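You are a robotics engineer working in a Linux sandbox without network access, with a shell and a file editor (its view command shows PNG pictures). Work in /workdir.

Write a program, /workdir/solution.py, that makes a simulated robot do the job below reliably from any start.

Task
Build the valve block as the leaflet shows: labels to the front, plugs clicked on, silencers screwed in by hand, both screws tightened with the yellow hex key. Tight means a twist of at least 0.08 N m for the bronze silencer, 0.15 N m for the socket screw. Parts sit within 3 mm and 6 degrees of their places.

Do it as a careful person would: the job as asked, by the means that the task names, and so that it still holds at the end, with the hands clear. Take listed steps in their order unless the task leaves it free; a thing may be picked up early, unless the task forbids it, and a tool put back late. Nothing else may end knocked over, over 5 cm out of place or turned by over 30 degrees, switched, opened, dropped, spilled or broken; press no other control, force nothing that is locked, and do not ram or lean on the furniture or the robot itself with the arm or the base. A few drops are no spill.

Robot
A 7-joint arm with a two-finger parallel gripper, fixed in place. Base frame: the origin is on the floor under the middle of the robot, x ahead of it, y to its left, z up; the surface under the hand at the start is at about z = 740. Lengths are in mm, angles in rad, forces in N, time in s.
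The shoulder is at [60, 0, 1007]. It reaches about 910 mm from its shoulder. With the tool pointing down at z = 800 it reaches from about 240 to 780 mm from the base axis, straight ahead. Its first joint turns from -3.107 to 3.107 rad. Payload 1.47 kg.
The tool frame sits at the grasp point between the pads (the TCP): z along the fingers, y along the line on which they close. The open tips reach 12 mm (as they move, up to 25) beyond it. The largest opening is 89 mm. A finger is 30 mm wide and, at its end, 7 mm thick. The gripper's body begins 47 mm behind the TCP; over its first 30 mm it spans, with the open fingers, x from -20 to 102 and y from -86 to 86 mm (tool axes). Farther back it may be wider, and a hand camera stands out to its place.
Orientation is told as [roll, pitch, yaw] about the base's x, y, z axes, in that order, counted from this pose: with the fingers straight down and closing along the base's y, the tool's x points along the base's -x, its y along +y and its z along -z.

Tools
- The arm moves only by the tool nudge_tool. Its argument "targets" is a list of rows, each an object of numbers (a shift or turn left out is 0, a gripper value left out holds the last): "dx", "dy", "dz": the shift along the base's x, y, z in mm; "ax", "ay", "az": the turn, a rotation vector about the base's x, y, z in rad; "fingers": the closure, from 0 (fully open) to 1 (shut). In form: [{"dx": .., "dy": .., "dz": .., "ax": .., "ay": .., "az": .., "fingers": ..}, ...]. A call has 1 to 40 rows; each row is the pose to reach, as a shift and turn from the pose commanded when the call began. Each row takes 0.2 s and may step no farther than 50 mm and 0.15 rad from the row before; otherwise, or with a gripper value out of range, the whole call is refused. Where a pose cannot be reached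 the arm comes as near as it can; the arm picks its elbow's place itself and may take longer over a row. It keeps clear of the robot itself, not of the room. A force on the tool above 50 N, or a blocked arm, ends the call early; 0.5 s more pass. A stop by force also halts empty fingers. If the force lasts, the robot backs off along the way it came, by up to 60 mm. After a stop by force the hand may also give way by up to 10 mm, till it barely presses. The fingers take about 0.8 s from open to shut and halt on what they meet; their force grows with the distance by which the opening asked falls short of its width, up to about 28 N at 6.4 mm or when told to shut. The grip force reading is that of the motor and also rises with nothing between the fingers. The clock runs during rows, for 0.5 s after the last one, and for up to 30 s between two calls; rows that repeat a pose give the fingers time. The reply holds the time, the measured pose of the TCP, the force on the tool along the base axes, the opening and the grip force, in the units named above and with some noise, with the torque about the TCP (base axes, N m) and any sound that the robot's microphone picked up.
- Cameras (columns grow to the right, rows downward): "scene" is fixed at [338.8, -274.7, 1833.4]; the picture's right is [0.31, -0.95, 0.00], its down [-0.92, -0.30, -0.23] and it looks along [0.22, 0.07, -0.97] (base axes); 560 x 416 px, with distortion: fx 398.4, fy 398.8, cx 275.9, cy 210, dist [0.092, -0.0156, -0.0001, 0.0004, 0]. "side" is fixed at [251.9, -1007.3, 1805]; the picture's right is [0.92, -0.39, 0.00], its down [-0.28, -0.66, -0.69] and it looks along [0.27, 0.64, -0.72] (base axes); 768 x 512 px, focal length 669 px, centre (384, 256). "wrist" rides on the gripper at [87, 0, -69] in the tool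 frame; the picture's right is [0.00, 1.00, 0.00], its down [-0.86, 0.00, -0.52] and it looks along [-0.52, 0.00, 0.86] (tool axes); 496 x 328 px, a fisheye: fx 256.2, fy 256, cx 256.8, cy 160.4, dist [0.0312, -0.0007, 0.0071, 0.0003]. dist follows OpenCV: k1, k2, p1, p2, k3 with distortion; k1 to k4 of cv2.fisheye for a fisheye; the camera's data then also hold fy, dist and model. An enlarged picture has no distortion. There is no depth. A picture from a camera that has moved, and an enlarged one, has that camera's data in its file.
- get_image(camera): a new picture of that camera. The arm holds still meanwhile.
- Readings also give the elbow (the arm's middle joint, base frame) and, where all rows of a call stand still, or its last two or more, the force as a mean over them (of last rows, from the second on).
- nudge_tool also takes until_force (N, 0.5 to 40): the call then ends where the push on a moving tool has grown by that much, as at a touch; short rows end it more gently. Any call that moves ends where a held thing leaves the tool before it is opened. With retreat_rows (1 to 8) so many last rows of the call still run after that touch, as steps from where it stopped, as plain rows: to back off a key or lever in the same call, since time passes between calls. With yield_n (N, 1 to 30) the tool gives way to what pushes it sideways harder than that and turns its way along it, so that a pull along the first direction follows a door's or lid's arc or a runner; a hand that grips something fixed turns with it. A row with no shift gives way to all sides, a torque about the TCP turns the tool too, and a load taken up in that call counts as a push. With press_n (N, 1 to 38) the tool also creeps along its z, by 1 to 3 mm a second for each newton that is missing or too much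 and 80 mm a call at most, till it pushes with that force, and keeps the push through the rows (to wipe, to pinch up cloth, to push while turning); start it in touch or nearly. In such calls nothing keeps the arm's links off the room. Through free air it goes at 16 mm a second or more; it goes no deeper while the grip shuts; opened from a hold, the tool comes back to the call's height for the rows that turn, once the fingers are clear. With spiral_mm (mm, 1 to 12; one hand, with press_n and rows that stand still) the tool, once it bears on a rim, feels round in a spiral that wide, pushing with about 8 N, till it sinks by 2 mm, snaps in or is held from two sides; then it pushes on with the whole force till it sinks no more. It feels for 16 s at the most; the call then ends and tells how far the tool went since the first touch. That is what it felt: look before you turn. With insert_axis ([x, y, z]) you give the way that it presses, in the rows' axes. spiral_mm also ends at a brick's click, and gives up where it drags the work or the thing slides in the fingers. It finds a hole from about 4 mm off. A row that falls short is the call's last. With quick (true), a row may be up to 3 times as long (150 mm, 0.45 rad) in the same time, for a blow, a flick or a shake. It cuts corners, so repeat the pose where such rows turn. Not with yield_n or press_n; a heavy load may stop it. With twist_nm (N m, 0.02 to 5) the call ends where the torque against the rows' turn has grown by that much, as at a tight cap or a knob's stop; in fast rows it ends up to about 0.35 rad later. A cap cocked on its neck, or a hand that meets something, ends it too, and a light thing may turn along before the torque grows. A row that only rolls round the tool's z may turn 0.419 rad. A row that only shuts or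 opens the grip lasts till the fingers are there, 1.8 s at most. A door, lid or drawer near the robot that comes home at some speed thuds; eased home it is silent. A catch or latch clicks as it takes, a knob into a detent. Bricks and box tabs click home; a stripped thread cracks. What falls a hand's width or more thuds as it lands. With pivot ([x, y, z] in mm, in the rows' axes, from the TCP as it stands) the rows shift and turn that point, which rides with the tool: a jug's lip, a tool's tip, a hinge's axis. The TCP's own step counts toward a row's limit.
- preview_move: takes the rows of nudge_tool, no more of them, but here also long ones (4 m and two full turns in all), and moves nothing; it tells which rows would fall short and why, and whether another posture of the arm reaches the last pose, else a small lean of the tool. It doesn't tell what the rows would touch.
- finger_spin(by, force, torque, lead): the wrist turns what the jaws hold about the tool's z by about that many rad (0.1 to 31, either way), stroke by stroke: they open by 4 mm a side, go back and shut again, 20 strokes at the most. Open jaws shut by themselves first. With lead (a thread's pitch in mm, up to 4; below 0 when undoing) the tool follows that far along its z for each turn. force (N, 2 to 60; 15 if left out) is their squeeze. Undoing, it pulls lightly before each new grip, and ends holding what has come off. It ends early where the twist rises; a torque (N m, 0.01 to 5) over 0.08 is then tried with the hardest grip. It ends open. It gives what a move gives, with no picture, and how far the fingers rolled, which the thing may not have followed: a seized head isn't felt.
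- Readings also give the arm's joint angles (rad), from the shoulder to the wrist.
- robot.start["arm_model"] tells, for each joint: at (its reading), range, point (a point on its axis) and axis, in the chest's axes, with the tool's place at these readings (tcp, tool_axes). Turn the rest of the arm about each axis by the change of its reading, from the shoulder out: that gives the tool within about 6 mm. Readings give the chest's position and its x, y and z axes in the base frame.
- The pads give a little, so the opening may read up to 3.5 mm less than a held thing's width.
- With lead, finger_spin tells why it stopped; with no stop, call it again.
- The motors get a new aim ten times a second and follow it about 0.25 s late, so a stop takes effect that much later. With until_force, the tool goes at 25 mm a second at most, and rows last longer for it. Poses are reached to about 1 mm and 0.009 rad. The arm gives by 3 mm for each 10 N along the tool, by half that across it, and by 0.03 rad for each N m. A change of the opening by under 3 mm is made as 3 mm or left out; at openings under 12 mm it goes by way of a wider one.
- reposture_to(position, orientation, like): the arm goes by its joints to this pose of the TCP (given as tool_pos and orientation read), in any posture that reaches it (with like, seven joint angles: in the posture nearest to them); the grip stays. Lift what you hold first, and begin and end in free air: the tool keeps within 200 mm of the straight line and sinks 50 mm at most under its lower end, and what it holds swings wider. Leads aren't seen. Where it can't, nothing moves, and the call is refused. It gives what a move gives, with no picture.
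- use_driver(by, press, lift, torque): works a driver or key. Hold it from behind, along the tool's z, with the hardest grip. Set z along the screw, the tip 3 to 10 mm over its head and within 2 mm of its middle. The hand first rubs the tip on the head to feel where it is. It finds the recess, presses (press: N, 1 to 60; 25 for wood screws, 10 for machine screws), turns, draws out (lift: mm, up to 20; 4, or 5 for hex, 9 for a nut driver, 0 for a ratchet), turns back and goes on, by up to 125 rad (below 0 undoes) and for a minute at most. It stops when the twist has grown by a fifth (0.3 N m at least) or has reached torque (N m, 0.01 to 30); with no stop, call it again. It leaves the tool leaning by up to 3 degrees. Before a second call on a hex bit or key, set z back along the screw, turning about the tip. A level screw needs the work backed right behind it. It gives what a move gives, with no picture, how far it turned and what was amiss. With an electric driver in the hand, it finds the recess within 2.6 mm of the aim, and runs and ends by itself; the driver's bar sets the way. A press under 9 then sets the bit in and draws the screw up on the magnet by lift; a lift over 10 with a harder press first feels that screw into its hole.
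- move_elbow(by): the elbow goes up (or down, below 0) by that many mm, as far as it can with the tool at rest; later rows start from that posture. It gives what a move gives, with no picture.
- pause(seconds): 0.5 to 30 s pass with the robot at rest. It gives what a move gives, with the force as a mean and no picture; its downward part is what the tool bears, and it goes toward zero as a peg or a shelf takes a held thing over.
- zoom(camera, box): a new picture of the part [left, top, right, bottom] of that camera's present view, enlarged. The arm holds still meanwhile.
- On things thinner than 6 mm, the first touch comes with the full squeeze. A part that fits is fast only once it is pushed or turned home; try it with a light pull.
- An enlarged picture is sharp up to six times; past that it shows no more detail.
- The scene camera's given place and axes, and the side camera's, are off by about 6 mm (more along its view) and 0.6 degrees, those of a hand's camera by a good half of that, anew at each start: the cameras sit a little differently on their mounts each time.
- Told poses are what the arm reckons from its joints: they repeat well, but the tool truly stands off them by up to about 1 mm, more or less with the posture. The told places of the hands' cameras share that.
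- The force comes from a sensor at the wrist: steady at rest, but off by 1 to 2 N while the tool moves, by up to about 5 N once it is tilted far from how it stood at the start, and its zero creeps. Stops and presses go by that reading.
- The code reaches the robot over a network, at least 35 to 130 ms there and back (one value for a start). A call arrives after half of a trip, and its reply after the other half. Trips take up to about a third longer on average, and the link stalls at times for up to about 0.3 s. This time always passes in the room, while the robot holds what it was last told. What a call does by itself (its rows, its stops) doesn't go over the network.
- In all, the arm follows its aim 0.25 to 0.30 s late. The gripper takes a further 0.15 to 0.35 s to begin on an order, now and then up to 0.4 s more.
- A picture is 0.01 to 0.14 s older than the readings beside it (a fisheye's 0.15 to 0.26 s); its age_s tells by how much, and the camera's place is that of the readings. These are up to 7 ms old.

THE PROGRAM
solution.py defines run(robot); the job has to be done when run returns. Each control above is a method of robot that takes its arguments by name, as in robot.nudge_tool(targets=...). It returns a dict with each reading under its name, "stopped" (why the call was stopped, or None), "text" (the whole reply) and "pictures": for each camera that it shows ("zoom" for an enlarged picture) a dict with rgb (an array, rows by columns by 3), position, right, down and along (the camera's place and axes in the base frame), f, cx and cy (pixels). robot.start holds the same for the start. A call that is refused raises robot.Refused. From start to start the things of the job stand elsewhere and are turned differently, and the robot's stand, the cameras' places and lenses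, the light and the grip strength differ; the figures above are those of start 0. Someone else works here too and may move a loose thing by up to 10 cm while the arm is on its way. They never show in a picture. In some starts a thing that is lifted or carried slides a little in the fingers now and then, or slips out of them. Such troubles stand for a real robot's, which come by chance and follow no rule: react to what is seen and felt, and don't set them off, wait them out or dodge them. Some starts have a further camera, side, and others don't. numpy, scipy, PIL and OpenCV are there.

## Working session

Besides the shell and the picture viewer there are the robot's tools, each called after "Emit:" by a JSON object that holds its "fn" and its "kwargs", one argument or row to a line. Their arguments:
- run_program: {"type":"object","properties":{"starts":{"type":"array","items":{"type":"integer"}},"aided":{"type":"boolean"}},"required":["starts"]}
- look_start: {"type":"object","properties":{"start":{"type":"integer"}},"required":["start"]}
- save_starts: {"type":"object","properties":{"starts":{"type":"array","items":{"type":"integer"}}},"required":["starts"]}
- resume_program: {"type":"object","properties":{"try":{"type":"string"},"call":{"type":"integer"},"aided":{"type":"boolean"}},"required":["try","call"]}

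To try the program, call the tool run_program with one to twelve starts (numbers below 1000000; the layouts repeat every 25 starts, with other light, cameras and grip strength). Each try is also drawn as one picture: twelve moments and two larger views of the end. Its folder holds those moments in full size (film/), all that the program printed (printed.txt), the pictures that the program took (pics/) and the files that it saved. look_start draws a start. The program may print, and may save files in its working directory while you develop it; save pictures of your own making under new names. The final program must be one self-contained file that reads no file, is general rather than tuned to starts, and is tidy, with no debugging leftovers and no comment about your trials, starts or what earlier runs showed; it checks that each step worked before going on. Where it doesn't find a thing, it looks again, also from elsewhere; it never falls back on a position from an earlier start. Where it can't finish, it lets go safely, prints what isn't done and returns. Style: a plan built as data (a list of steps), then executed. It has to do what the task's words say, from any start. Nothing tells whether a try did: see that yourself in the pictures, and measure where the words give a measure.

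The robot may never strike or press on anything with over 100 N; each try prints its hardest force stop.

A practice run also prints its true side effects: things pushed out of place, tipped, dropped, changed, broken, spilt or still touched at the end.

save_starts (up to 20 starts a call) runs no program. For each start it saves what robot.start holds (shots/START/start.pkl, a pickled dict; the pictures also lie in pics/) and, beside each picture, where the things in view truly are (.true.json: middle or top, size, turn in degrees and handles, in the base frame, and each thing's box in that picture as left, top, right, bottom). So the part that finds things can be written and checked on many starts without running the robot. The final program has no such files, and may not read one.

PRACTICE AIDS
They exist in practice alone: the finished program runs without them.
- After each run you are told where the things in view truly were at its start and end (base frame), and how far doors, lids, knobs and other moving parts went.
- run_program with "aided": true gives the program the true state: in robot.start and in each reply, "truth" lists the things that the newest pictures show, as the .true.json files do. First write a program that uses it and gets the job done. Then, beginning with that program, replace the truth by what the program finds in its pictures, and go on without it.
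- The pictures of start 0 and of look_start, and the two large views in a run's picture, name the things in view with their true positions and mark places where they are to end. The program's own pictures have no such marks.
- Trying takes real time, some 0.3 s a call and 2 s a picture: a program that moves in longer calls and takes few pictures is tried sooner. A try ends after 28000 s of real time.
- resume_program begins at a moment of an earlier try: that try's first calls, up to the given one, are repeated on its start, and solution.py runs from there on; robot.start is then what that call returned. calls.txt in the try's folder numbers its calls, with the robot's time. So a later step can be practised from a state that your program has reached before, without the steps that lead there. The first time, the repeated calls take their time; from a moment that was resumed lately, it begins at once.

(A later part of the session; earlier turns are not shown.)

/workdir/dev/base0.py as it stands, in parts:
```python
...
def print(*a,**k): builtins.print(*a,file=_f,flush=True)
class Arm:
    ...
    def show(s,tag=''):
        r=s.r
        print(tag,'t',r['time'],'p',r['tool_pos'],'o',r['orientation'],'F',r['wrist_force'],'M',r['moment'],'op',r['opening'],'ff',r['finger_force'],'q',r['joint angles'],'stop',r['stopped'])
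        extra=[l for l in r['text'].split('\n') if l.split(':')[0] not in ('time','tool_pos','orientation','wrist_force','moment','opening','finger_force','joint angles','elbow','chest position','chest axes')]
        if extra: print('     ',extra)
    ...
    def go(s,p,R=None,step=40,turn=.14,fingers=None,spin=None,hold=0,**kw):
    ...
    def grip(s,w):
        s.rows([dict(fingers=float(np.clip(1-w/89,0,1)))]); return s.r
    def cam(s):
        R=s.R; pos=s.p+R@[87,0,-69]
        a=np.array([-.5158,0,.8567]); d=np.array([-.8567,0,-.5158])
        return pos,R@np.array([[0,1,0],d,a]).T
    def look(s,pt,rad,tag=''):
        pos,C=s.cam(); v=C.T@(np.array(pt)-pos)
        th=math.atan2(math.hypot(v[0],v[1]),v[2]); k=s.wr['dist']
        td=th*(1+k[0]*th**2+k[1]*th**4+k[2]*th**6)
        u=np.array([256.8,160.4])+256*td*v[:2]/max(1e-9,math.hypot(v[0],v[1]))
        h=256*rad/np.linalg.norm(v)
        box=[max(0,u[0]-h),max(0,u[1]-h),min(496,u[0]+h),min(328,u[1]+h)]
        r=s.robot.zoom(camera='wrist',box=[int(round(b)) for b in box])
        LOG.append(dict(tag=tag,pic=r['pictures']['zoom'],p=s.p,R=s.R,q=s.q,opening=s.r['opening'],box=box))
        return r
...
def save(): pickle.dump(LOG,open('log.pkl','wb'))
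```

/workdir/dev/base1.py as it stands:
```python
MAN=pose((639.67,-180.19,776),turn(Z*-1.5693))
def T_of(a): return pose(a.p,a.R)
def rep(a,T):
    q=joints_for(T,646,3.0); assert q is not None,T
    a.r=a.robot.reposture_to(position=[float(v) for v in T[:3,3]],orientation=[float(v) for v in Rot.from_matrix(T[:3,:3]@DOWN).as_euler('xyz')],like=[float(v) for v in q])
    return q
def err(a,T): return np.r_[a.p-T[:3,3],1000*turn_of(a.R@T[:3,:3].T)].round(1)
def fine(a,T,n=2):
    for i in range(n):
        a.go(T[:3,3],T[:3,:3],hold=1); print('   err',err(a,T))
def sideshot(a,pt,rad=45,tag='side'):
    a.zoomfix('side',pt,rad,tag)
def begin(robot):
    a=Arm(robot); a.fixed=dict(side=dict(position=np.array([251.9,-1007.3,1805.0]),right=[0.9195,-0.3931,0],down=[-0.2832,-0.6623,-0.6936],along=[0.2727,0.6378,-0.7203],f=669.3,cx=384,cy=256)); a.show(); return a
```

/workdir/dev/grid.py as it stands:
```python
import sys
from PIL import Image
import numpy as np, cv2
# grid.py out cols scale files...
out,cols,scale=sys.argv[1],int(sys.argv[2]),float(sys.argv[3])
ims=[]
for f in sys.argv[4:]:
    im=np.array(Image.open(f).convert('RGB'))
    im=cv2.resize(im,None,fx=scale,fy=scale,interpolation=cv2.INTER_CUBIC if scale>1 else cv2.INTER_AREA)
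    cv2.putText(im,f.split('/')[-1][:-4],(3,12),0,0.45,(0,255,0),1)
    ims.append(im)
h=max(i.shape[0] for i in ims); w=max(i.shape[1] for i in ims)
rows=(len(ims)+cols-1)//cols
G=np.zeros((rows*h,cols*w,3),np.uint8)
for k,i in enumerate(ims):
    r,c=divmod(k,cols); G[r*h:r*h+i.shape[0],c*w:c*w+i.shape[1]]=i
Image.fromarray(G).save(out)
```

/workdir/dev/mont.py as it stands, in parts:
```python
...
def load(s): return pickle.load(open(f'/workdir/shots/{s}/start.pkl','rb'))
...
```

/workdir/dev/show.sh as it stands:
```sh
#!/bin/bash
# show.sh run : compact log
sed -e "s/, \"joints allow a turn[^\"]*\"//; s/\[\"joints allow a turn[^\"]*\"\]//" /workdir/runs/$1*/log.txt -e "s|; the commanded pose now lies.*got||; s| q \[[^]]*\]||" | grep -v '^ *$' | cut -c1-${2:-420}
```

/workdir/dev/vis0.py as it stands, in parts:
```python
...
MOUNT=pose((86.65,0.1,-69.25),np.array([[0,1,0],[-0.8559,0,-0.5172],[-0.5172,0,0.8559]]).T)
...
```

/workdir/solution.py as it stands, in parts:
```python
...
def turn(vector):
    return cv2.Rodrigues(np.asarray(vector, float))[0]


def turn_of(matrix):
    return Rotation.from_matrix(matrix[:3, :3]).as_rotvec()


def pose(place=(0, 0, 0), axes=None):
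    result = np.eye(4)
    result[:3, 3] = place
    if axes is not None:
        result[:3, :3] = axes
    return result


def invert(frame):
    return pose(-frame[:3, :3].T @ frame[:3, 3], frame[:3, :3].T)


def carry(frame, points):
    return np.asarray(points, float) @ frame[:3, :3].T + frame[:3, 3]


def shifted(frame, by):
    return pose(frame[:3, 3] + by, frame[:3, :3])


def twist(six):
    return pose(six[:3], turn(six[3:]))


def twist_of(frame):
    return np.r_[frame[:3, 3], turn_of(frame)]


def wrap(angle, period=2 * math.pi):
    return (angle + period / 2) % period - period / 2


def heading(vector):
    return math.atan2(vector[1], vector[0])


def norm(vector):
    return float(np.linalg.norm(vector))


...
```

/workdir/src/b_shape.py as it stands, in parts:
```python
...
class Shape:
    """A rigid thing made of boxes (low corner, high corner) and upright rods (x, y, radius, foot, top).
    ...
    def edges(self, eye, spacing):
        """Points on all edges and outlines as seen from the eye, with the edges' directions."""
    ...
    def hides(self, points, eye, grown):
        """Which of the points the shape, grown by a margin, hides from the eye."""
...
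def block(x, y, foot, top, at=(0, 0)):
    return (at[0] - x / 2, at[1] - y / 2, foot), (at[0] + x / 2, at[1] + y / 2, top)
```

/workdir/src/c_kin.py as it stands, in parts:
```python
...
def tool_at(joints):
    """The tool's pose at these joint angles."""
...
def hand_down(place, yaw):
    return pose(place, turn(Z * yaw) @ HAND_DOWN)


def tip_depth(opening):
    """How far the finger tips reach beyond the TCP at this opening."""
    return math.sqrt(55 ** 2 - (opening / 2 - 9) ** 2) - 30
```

View /workdir/view/a.png

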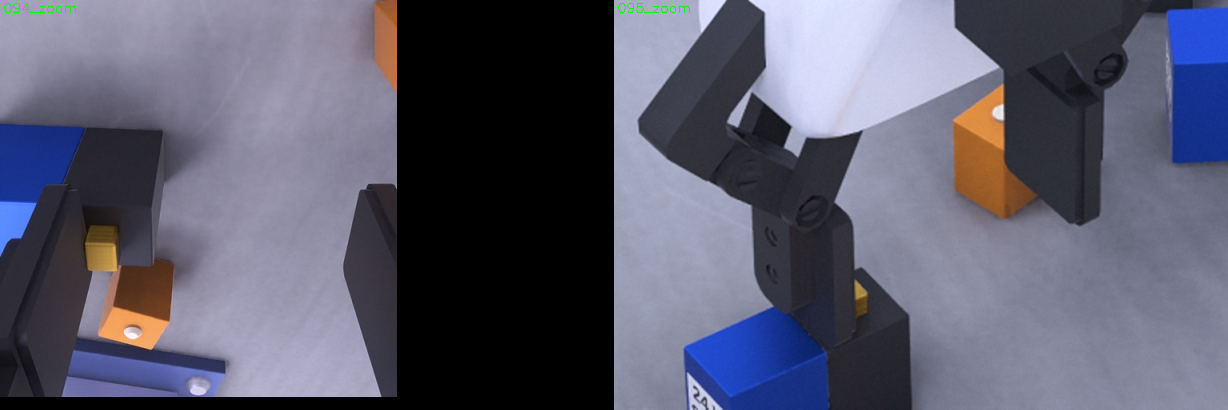

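```bash
cd /workdir
cat > dev/q8.py <<'E'
exec(open('/workdir/dev/vis0.py').read()); exec(open('/workdir/src/c_kin.py').read())
A=[];B=[];Cc=[]
for r in ('004','005'):
  for l in pickle.load(open(f'runs/{r}_start0/log.pkl','rb'))[:16]:
    if l['tag'][0]=='f': continue
    Tq=tool_at(l['q']); Tr=pose(l['p'],l['R']); Tc=View(l['pic']).told@invert(MOUNT)
    d=lambda a,b:np.r_[a[:3,3]-b[:3,3],1000*turn_of(a[:3,:3]@b[:3,:3].T)]
    A.append(d(Tq,Tr));B.append(d(Tq,Tc));Cc.append(d(Tr,Tc))
for n,a in (('q-reading',A),('q-cam',B),('reading-cam',Cc)): print(n,np.mean(a,0),np.std(a,0))
E
python3 dev/q8.py
cat > src/d_view.py <<'E'
# ---------------------------------------------------------------- pictures

# Hue (degrees), its half width, and the least saturation of each paint, once the bench is taken for grey.
HUES = {'blue': (222, 28, 0.28), 'red': (0, 14, 0.38), 'orange': (26, 13, 0.33), 'yellow': (51, 13, 0.33),
        'brass': (38, 22, 0.28)}


def ramp(values, middle, width):
    return np.clip((values - middle) / width + 0.5, 0, 1)


class View:
    """An undistorted picture from the hand's camera, with the pose and opening that the hand had."""

    def __init__(self, picture, tool, opening, eye):
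        self.rgb = picture['rgb']
        self.focal, self.centre = picture['f'], np.array([picture['cx'], picture['cy']])
        self.size = np.array(self.rgb.shape[1::-1])
        self.tool, self.opening, self.eye = tool, opening, eye
        self.smooth = cv2.GaussianBlur(np.sqrt(self.rgb.astype(np.float32) + 8) * 16, (0, 0), 0.7)
        self.grain = float(np.median(np.linalg.norm(np.diff(self.smooth, axis=1), axis=2)))
        self.paints = {}

    @property
    def camera(self):
        return self.tool @ self.eye.mount

    def pixels(self, points):
        seen = carry(invert(self.camera), points)
        return seen[..., :2] / np.maximum(seen[..., 2:], 1.0) * self.focal + self.centre

    def holds(self, pixels, border=4):
        return ((pixels > border) & (pixels < self.size - 1 - border)).all(-1)

    def point_at(self, pixel, height):
        """Where the ray of this pixel meets the level plane at this height."""
        ray = self.camera[:3, :3] @ np.r_[(np.asarray(pixel) - self.centre) / self.focal, 1]
        return self.camera[:3, 3] + ray * (height - self.camera[2, 3]) / min(ray[2], -1e-3)

    def scale(self, point):
        """Millimetres per pixel at this point."""
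        return max(carry(invert(self.camera), point)[2], 1.0) / self.focal

    def paint(self, name):
        """For each pixel, from 0 to 1, how much it looks like this paint."""
        if not self.paints:
            colours = cv2.GaussianBlur(self.rgb.astype(np.float32), (0, 0), 0.8) / self.eye.cast
            hue, saturation, value = cv2.split(cv2.cvtColor(colours / 255, cv2.COLOR_RGB2HSV))
            for paint, (middle, half, least) in HUES.items():
                self.paints[paint] = (ramp(-np.abs(wrap(hue - middle, 360)), -half, 6) * ramp(saturation, least, 0.12)
                                      * ramp(value * saturation, 0.05, 0.03))
            plain = (saturation < 0.2) & (value > 0.2)
            bench = np.median(value[plain]) if plain.any() else 0.5
            self.paints['black'] = ramp(-value / bench, -0.62, 0.15) * ramp(-saturation, -0.45, 0.1)
            warmth = (colours[..., 0] - colours[..., 2]) / (colours[..., 0] + 20)
            self.paints['white'] = ramp(warmth, 0.055, 0.03) * ramp(-saturation, -0.28, 0.06) * ramp(value / bench, 0.7, 0.1)
        return self.paints[name]

    def outline_of(self, points):
        """The mask of the convex hull of these points."""
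        mask = np.zeros(self.size[::-1], np.uint8)
        corners = np.clip(self.pixels(points), -4000, 4000)
        cv2.fillConvexPoly(mask, cv2.convexHull(np.round(corners * 4).astype(np.int32)), 1, shift=2)
        return mask

    def edges_near(self, points, ways, reach):
        """For points on a model's edges: the picture's edge near each, the direction across it, and its strength."""
        pixels = self.pixels(points)
        along = self.pixels(points + 0.1 * ways) - pixels
        along /= np.linalg.norm(along, axis=1, keepdims=True) + 1e-12
        across = np.c_[-along[:, 1], along[:, 0]]
        steps = np.arange(-math.ceil(reach) - 1, math.ceil(reach) + 1.01, 0.5)
        profile = 0
        for side in (-1.5, 0, 1.5):
            grid = (pixels[:, None] + across[:, None] * steps[:, None] + along[:, None] * side).astype(np.float32)
            profile = profile + cv2.remap(self.smooth, grid[..., 0], grid[..., 1], cv2.INTER_LINEAR,
                                          borderMode=cv2.BORDER_REPLICATE) / 3
        slope, steps = np.linalg.norm(profile[:, 2:] - profile[:, :-2], axis=2), steps[1:-1]
        peak = (slope[:, 1:-1] > slope[:, :-2]) & (slope[:, 1:-1] >= slope[:, 2:])
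        merit = np.where(peak, np.sqrt(slope[:, 1:-1]) * np.exp(-0.5 * (steps[1:-1] / (0.8 * reach)) ** 2), 0)
        rows, best = np.arange(len(points)), merit.argmax(1) + 1
        before, top, after = slope[rows, best - 1], slope[rows, best], slope[rows, best + 1]
        offset = steps[best] + 0.25 * (before - after) / np.minimum(before - 2 * top + after, -1e-6)
        strength = np.where(merit.max(1) > 0, np.clip((top - 1.5 * self.grain - 0.5) / 6, 0, 1), 0)
        return np.where(strength > 0, offset, 0), across, strength


def visible_edges(shape, frame, view, screens):
    """The points on a shape's edges that a view should show, with the edges' directions, in the base frame."""
    eye = view.camera[:3, 3]
    spacing = max(3 * view.scale(carry(frame, shape.middle)), shape.radius / 120)
    points, ways = shape.edges(carry(invert(frame), eye), spacing)
    keep = ~shape.hides(points, carry(invert(frame), eye), -0.15)
    points, ways = carry(frame, points[keep]), ways[keep] @ frame[:3, :3].T
    keep = view.holds(view.pixels(points))
    for screen, place, grown in [*screens, (finger_screen(view.opening), view.tool, 0.5)]:
        if keep.any():
            keep[keep] = ~screen.hides(carry(invert(place), points[keep]), carry(invert(place), eye), grown)
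    return points[keep], ways[keep]


def fit(shape, start, views, slack, basis=None, reach=3.0, screens=()):
    """Lays a shape's edges on those in the views, from a pose that is up to `reach` mm off.

    `slack` is how far the pose may shift and turn in the axes of `basis` (level axes at its middle if left out).
    Gives the pose and the share of its edges that the pictures bear out.
    """
    basis = pose(carry(start, shape.middle)) if basis is None else basis
    change, firmness = np.zeros(6), np.diag(1 / np.square(slack))
    frame, support = start, 0.0
    for share in (1, 1, 0.7, 0.5, 0.3, 0.15, 0, 0):
        normal, right, borne, count = firmness.copy(), firmness @ -change, 0.0, 0
        for view in views:
            points, ways = visible_edges(shape, frame, view, screens)
            if len(points) < 8:
                continue
            scale = view.scale(points.mean(0))
            pixels_reach = max(reach * share / scale, 0.5 / scale, 2.0)
            offset, across, strength = view.edges_near(points, ways, pixels_reach)
            seen = carry(invert(view.camera), points)
            slant = -(across * seen[:, :2]).sum(1, keepdims=True) / seen[:, 2:]
            pull = np.c_[across, slant] * view.focal / seen[:, 2:] @ view.camera[:3, :3].T @ basis[:3, :3]
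            arms = carry(invert(basis), points) - change[:3]
            rows = np.c_[pull, np.cross(arms, pull)]
            weight = strength / (1 + (offset / (0.35 * pixels_reach)) ** 2)
            weight *= min(1, 60 / len(points)) / max(0.4, 0.15 / scale) ** 2
            normal += rows.T @ (rows * weight[:, None])
            right += rows.T @ (offset * weight)
            borne += (np.minimum(2 * strength, 1) * (np.abs(offset) < max(1.0, 0.3 / scale))).sum()
            count += len(points)
        change += np.linalg.solve(normal, right)
        frame, support = basis @ twist(change) @ invert(basis) @ start, borne / max(count, 1)
    return frame, support


def finger_screen(opening):
    """What the fingers and their links hide from the hand's camera, in the tool frame."""
    tip, boxes = tip_depth(opening), []
    for side in (-1, 1):
        for half, inner, outer, front, back in ((15, 0.6, 7, 0, 18), (15, 0.6, 14, 17, 45), (17, 2, 26, 36, 60),
                                                (17, 2, 55, 48, 90)):
            low, high = sorted((side * (opening / 2 + inner), side * (opening / 2 + outer)))
            boxes.append(((-half, low, tip - back), (half, high, tip - front)))
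    return Shape(boxes)


E
cat > dev/base2.py <<'E'
class Eye: pass
EYE=Eye(); EYE.mount=twist(np.array([86.1404,-3.2006,-65.0843,-0.4224,-0.4336,1.5315])); EYE.cast=np.array([.95,.94,1.09],np.float32)
VALVE=Shape([((-10.75,-25.75,0.2),(10.75,2,33.8)),((-10.75,2,0.2),(10.75,25.75,33.8)),block(9.7,7.7,33.8,40.6,(0,14))])
PLUG=Shape([block(17.55,19.55,0.2,23.8)],[(0,0,3,23.8,25)])
BAR=Shape([block(184,26,0,14)],rings=[(s*78,0,14,4.5) for s in(-1,1)])
BLANK=Shape([block(21.5,51.5,0.2,33.8)])
def see(a,pt,rad,tag=''):
    r=a.look(pt,rad,tag); return View(r['pictures']['zoom'],T_of(a),a.r['opening'],EYE)
def truth(a,name,near):
    t=min([t for t in a.r['truth'] if name in t['name']],key=lambda t:norm(np.array(t['centre'][:2])-near[:2]))
    return pose((*t['centre'][:2],740),turn(Z*math.radians(t['yaw'])))
def pick(a,name,shape,near,width,tipz,dyaw=0):
    rep(a,hand_down((near[0],near[1],860),near[2]+dyaw)); a.grip(width+14)
    for k in range(3):
        a.r=a.look((near[0],near[1],750),100); V=truth(a,name,near)
        G=V@hand_down((0,0,tipz+tip_depth(width)),dyaw)
        a.go(G[:3,3]+[0,0,45],G[:3,:3],hold=1)
        v=see(a,carry(V,shape.middle),shape.radius*1.3); V,s=fit(shape,V,[v],[2,2,.3,.002,.002,.05]); print('fit',V[:3,3].round(2),s)
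        G=hand_down(V[:3,3]+[0,0,tipz+tip_depth(width)],heading(V[:3,0])+dyaw)
        a.go(G[:3,3],G[:3,:3],step=5,until_force=4,hold=1)
        if not a.r['stopped']:
            a.r=a.look((near[0],near[1],750),100)
            if norm(truth(a,name,near)[:2,3]-V[:2,3])<3: break
        a.go(a.p+[0,0,70]); print('moved')
    a.grip(0); a.show('gripped'); H=invert(T_of(a))@V
    a.go(a.p+[0,0,90],hold=1)
    v=see(a,carry(T_of(a)@H,shape.middle),shape.radius*1.3,'held'); W,s=fit(shape,T_of(a)@H,[v],[2,.5,2,.005,.05,.005],basis=T_of(a)@pose((0,0,15)))
    print('in hand',twist_of(invert(T_of(a))@W@invert(H)).round(3),s)
    return invert(T_of(a))@W
def trial(a,P,offs,up=10,push=16):
    for o in offs:
        Q=shifted(P,np.r_[o,0]); a.go(Q[:3,3]+[0,0,up+6],Q[:3,:3]); a.go(Q[:3,3]+[0,0,up],Q[:3,:3],hold=1); e=err(a,P)
        a.rows([dict(dz=-z) for z in np.arange(2.,up+4,2)],until_force=4); print('off',o,'before',e[:2],'after',err(a,P)[:3],'F',a.r['wrist_force'],'M',a.r['moment'],[l for l in a.r['text'].split('\n') if 'sound' in l or 'heard' in l or 'click' in l])
E
cat > dev/e6.py <<'E'
def run(robot):
    a=begin(robot); np.set_printoptions(suppress=True)
    H=pick(a,'valve',VALVE,np.array([658,73,-1.3]),52,10)
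    S=MAN@pose((-48,0,0)); P=S@invert(H)
    rep(a,shifted(P,(0,0,70)))
    trial(a,P,[(0,0),(1,0),(-1,0),(0,1),(0,-1),(2,0),(-2,0),(0,2),(0,-2),(0,0)])
    a.go(a.p+[0,0,-10],step=1,until_force=20); a.show('push'); print(err(a,P))
    a.rows([dict(dz=float(z)) for z in range(1,14)]); a.show('pull'); print(err(a,P))
    a.go(P[:3,3]+[0,0,-2],step=1,until_force=10); a.show('push')
    a.grip(62); a.go(a.p+[0,0,70])
    H=pick(a,'plug',PLUG,np.array([645,9,-1.7]),20,6)
    S=MAN@pose((-48,14,34)); P=S@invert(H)
    rep(a,shifted(P,(0,0,50)))
    trial(a,P,[(2,0),(-2,0),(0,2),(0,-2),(1,0),(-1,0),(0,1),(0,-1),(0,0)])
    for i in range(8):
        a.rows([dict(dz=-1.),dict(dz=-2.),dict(dz=-2.)]); a.show('push'); print(err(a,P))
        if a.r['wrist_force'][2]>22: break
    a.look(S[:3,3]+[0,0,12],30,'down')
    a.rows([dict(dz=float(z)) for z in range(1,14)]); a.show('pull'); print(err(a,P))
    save()
E
cat src/[abcd]_*.py dev/base0.py dev/base1.py dev/base2.py dev/e6.py > solution.py
```

```text
q-reading [-0.027  0.117 -0.072 -0.111  0.09  -0.11 ] [0.331 0.458 0.343 1.076 1.096 1.093]
q-cam [-0.     0.156 -0.077 -1.252 -0.761  0.066] [0.343 0.451 0.403 0.898 0.966 0.912]
reading-cam [ 0.027  0.038 -0.005 -1.142 -0.851  0.176] [0.152 0.222 0.242 0.606 0.538 0.857]
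```

Emit:
{"fn": "run_program", "kwargs": {
  "starts": [0],
  "aided": true
}}

```text
start 0: the program crashed; ended at 3 s after 3 calls; force stops 0; side effects: none; picture: runs/010_start0/film.png
truly, at the start (base frame, mm): air valve middle [752.0, 191.0, 760.0], turned -117.0 degrees; air valve middle [770.0, 118.0, 760.0], turned -109.0 degrees; air valve middle [658.0, 73.0, 760.0], turned -76.0 degrees; blanking block middle [676.0, 314.0, 757.0], turned 173.0 degrees; clamp bar middle [390.0, -218.0, 747.0], turned 39.0 degrees; indicator plug middle [536.0, 89.0, 749.0], turned 167.0 degrees; indicator plug middle [698.0, 125.0, 753.0], turned -64.0 degrees; indicator plug middle [645.0, 10.0, 753.0], turned -99.0 degrees; bronze silencer middle [554.0, -422.0, 778.0], turned -101.0 degrees; socket screw middle [538.0, -505.0, 761.0], turned -101.0 degrees; bronze silencer middle [546.0, -463.0, 778.0], turned -101.0 degrees; socket screw middle [531.0, -546.0, 761.0], turned -101.0 degrees
truly, at the end (base frame, mm): air valve middle [752.0, 191.0, 760.0], turned -117.0 degrees; air valve middle [770.0, 118.0, 760.0], turned -109.0 degrees; air valve middle [658.0, 73.0, 760.0], turned -76.0 degrees; blanking block middle [676.0, 314.0, 757.0], turned 173.0 degrees; clamp bar middle [390.0, -218.0, 747.0], turned 39.0 degrees; indicator plug middle [536.0, 89.0, 749.0], turned 167.0 degrees; indicator plug middle [698.0, 125.0, 753.0], turned -64.0 degrees; indicator plug middle [645.0, 10.0, 753.0], turned -99.0 degrees; bronze silencer middle [554.0, -422.0, 778.0], turned -101.0 degrees; socket screw middle [538.0, -505.0, 761.0], turned -101.0 degrees; bronze silencer middle [546.0, -463.0, 778.0], turned -101.0 degrees;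 socket screw middle [531.0, -546.0, 761.0], turned -101.0 degrees; leaflet middle [899.0, -251.0, 873.0], turned -87.0 degrees
Traceback (most recent call last):
  File "solution.py", line 505, in run
    H=pick(a,'valve',VALVE,np.array([658,73,-1.3]),52,10)
  File "solution.py", line 486, in pick
    a.go(G[:3,3]+[0,0,45],G[:3,:3],hold=1)
    ~~~~^^^^^^^^^^^^^^^^^^^^^^^^^^^^^^^^^^
  File "solution.py", line 399, in go
    d=np.array(p,float)-s.p
                        ^^^
  File "solution.py", line 386, in p
    def p(s): return np.array(s.r['tool_pos'])
                              ~~~^^^^^^^^^^^^
KeyError: 'tool_pos'
```

```bash
cd /workdir; dev/show.sh 010 230 | grep -v 'mean force'; cat runs/010*/printed.txt | tail
```

```text
 t 0.0 p [455.1, 84.0, 1031.2] o [0.0, 0.0, 0.0] F [0.0, 0.0, 0.0] M [0.0, 0.0, 0.0] op 88.8 ff 0.0 stop None
  File "solution.py", line 486, in pick
    a.go(G[:3,3]+[0,0,45],G[:3,:3],hold=1)
    ~~~~^^^^^^^^^^^^^^^^^^^^^^^^^^^^^^^^^^
  File "solution.py", line 399, in go
    d=np.array(p,float)-s.p
                        ^^^
  File "solution.py", line 386, in p
    def p(s): return np.array(s.r['tool_pos'])
                              ~~~^^^^^^^^^^^^
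KeyError: 'tool_pos'
```

```bash
cd /workdir && ls . src dev runs && cat src/a_geom.py src/b_shape.py src/c_kin.py
```

```text
.:
dev
pics
runs
shots
solution.py
src
start0
view

dev:
base0.py
base1.py
base2.py
dims.py
e1.py
e2.py
e3.py
e4.py
e5.py
e6.py
grid.py
mont.py
q1.py
q2.py
q3.pkl
q3.py
q4.pkl
q4.py
q5.py
q6.py
q7.py
q8.py
show.sh
vis0.py

runs:
003_start0
004_start0
005_start0
006_start0
007_start0
008_start0
009_start0
010_start0

src:
a_geom.py
b_shape.py
c_kin.py
d_view.py
"""Builds the valve block: silencers, valves, blanking block, plugs, clamp bar and screws.

Lengths are in mm, angles in rad. A pose is a 4 x 4 matrix. The job is the list PLAN at the end of the file.
"""
import itertools
import math

import cv2
import numpy as np
from scipy.optimize import least_squares
from scipy.spatial.transform import Rotation

# ---------------------------------------------------------------- poses

X, Y, Z = np.eye(3)


def turn(vector):
    return cv2.Rodrigues(np.asarray(vector, float))[0]


def turn_of(matrix):
    return Rotation.from_matrix(matrix[:3, :3]).as_rotvec()


def pose(place=(0, 0, 0), axes=None):
    result = np.eye(4)
    result[:3, 3] = place
    if axes is not None:
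        result[:3, :3] = axes
    return result


def invert(frame):
    return pose(-frame[:3, :3].T @ frame[:3, 3], frame[:3, :3].T)


def carry(frame, points):
    return np.asarray(points, float) @ frame[:3, :3].T + frame[:3, 3]


def shifted(frame, by):
    return pose(frame[:3, 3] + by, frame[:3, :3])


def twist(six):
    return pose(six[:3], turn(six[3:]))


def twist_of(frame):
    return np.r_[frame[:3, 3], turn_of(frame)]


def wrap(angle, period=2 * math.pi):
    return (angle + period / 2) % period - period / 2


def heading(vector):
    return math.atan2(vector[1], vector[0])


def norm(vector):
    return float(np.linalg.norm(vector))


# ---------------------------------------------------------------- shapes

CORNERS = np.array(list(itertools.product((0, 1), repeat=3)))


class Shape:
    """A rigid thing made of boxes (low corner, high corner) and upright rods (x, y, radius, foot, top).

    Rings (x, y, z, radius) are the rims of holes: they show in a picture but hide nothing.
    """

    def __init__(self, boxes=(), rods=(), rings=()):
        self.boxes = np.array(boxes, float).reshape(-1, 2, 3)
        self.rods = np.array(rods, float).reshape(-1, 5)
        self.rings = np.array(rings, float).reshape(-1, 4)
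        angles = np.arange(12) * math.pi / 6
        self.hull = np.array([low + corner * (high - low) for low, high in self.boxes for corner in CORNERS] +
                             [(x + r * math.cos(a), y + r * math.sin(a), z)
                              for x, y, r, *ends in self.rods for z in ends for a in angles])
        self.middle = (self.hull.min(0) + self.hull.max(0)) / 2
        self.radius = np.linalg.norm(self.hull - self.middle, axis=1).max()

    def edges(self, eye, spacing):
        """Points on all edges and outlines as seen from the eye, with the edges' directions."""
        points, ways = [], []

        def line(start, end):
            length = norm(end - start)
            count = int(length / spacing)
            if count:
                points.append(start + np.outer((np.arange(count) + 0.5) / count, end - start))
                ways.append(np.tile((end - start) / length, (count, 1)))

        def circle(x, y, z, radius):
            count = max(8, int(2 * math.pi * radius / spacing))
            angles = np.arange(count) * 2 * math.pi / count
            points.append(np.c_[x + radius * np.cos(angles), y + radius * np.sin(angles), np.full(count, z)])
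            ways.append(np.c_[-np.sin(angles), np.cos(angles), np.zeros(count)])

        for low, high in self.boxes:
            for corner, axis in itertools.product(CORNERS, range(3)):
                if not corner[axis]:
                    start = low + corner * (high - low)
                    line(start, start + np.eye(3)[axis] * (high - low))
        for x, y, radius, foot, top in self.rods:
            circle(x, y, foot, radius)
            circle(x, y, top, radius)
            off = eye[:2] - (x, y)
            if norm(off) > radius:
                for side in (-1, 1):
                    angle = heading(off) + side * math.acos(radius / norm(off))
                    rim = (x + radius * math.cos(angle), y + radius * math.sin(angle))
                    line(np.array([*rim, foot]), np.array([*rim, top]))
        for ring in self.rings:
            circle(*ring)
        return np.vstack(points), np.vstack(ways)

    def hides(self, points, eye, grown):
        """Which of the points the shape, grown by a margin, hides from the eye."""
        rays = eye - points
        rays[np.abs(rays) < 1e-9] = 1e-9
        hidden = np.zeros(len(points), bool)
        for low, high in self.boxes:
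            first, second = (low - grown - points) / rays, (high + grown - points) / rays
            enter, leave = np.minimum(first, second).max(1), np.maximum(first, second).min(1)
            hidden |= np.maximum(enter, 0) < np.minimum(leave, 1)
        square = (rays[:, :2] ** 2).sum(1)
        for x, y, radius, foot, top in self.rods:
            off = points[:, :2] - (x, y)
            nearest = -(off * rays[:, :2]).sum(1) / square
            chord = nearest ** 2 - ((off ** 2).sum(1) - (radius + grown) ** 2) / square
            half = np.sqrt(np.maximum(chord, 0))
            first, second = (foot - grown - points[:, 2]) / rays[:, 2], (top + grown - points[:, 2]) / rays[:, 2]
            enter = np.maximum(nearest - half, np.minimum(first, second))
            leave = np.minimum(nearest + half, np.maximum(first, second))
            hidden |= np.maximum(enter, 0) < np.minimum(leave, 1)
        return hidden

    def distance(self, points):
        """How far each point is from the shape; 0 inside it."""
        nearest = np.full(len(points), np.inf)
        for low, high in self.boxes:
            outside = np.maximum(np.maximum(low - points, points - high), 0)
            nearest = np.minimum(nearest, np.linalg.norm(outside, axis=1))
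        for x, y, radius, foot, top in self.rods:
            across = np.maximum(np.hypot(points[:, 0] - x, points[:, 1] - y) - radius, 0)
            along = np.maximum(np.maximum(foot - points[:, 2], points[:, 2] - top), 0)
            nearest = np.minimum(nearest, np.hypot(across, along))
        return nearest


def block(x, y, foot, top, at=(0, 0)):
    return (at[0] - x / 2, at[1] - y / 2, foot), (at[0] + x / 2, at[1] + y / 2, top)


# ---------------------------------------------------------------- the arm's geometry

SHOULDER = np.array([60.0, 0.0, 1007.0])
UPPER_ARM, FOREARM = (293.0, 52.5), (342.5, -77.5)      # along each link and across it
WRIST_ACROSS, WRIST_ALONG = 76.0, 246.8                 # from the wrist joint to the TCP
STRETCH = 643.0                                         # farthest the wrist joint is sent from the shoulder
ROLL_LIMIT = 2.9                                        # of the last joint, with room to spare
HAND_DOWN = np.diag([-1.0, 1.0, -1.0])


def joints_for(tool, stretch=STRETCH, roll_limit=ROLL_LIMIT):
    """The elbow-up joint angles that put the tool at this pose, or None."""
    upper, fore = math.hypot(*UPPER_ARM), math.hypot(*FOREARM)
    along = tool[:3, 2]
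    root = tool[:3, 3] - WRIST_ALONG * along - SHOULDER
    forearm = np.array([root[0], root[1], 0.0])
    for _ in range(25):
        out = forearm - (forearm @ along) * along
        out /= norm(out) + 1e-9
        wrist = root - WRIST_ACROSS * out
        span = min(max(norm(wrist), 100.0), upper + fore - 1e-3)
        swing = heading(wrist)
        pitch = math.atan2(math.hypot(wrist[0], wrist[1]), wrist[2])
        lift = pitch - math.acos((upper ** 2 + span ** 2 - fore ** 2) / (2 * upper * span))
        drop = pitch + math.acos((fore ** 2 + span ** 2 - upper ** 2) / (2 * fore * span))
        lift, drop = lift - math.atan2(*UPPER_ARM[::-1]), drop - math.atan2(*FOREARM[::-1])
        before = forearm
        forearm = np.array([math.sin(drop) * math.cos(swing), math.sin(drop) * math.sin(swing), math.cos(drop)])
        if norm(forearm - before) < 1e-3:
            break
    else:
        return None
    bend = math.acos(np.clip(forearm @ along, -1, 1))
    if not 200 < norm(wrist) <= stretch or bend < 0.3:
        return None
    hinge, elbow = np.cross(out, along), np.array([-math.sin(swing), math.cos(swing), 0.0])
    forearm_roll = math.atan2(np.cross(elbow, hinge) @ forearm, elbow @ hinge)
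    roll = math.atan2(np.cross(out, tool[:3, 0]) @ along, out @ tool[:3, 0])
    if abs(roll) > roll_limit or abs(forearm_roll) > 1.9:
        return None
    return np.array([swing, lift, 0.0, drop - lift, forearm_roll, bend, roll])


def tool_at(joints):
    """The tool's pose at these joint angles."""
    frame = pose(SHOULDER)
    links = [(Z, (0, 0, 0)), (Y, (0, 0, 0)), (Z, (UPPER_ARM[1], 0, UPPER_ARM[0])),
             (Y, (FOREARM[1], 0, FOREARM[0])), (Z, (0, 0, 0)), (Y, (-WRIST_ACROSS, 0, WRIST_ALONG)), (Z, (0, 0, 0))]
    for (axis, reach), angle in zip(links, joints):
        frame = frame @ pose(axes=turn(axis * angle)) @ pose(reach)
    return frame @ pose(axes=turn(Z * math.pi))


def hand_down(place, yaw):
    return pose(place, turn(Z * yaw) @ HAND_DOWN)


def tip_depth(opening):
    """How far the finger tips reach beyond the TCP at this opening."""
    return math.sqrt(55 ** 2 - (opening / 2 - 9) ** 2) - 30
```

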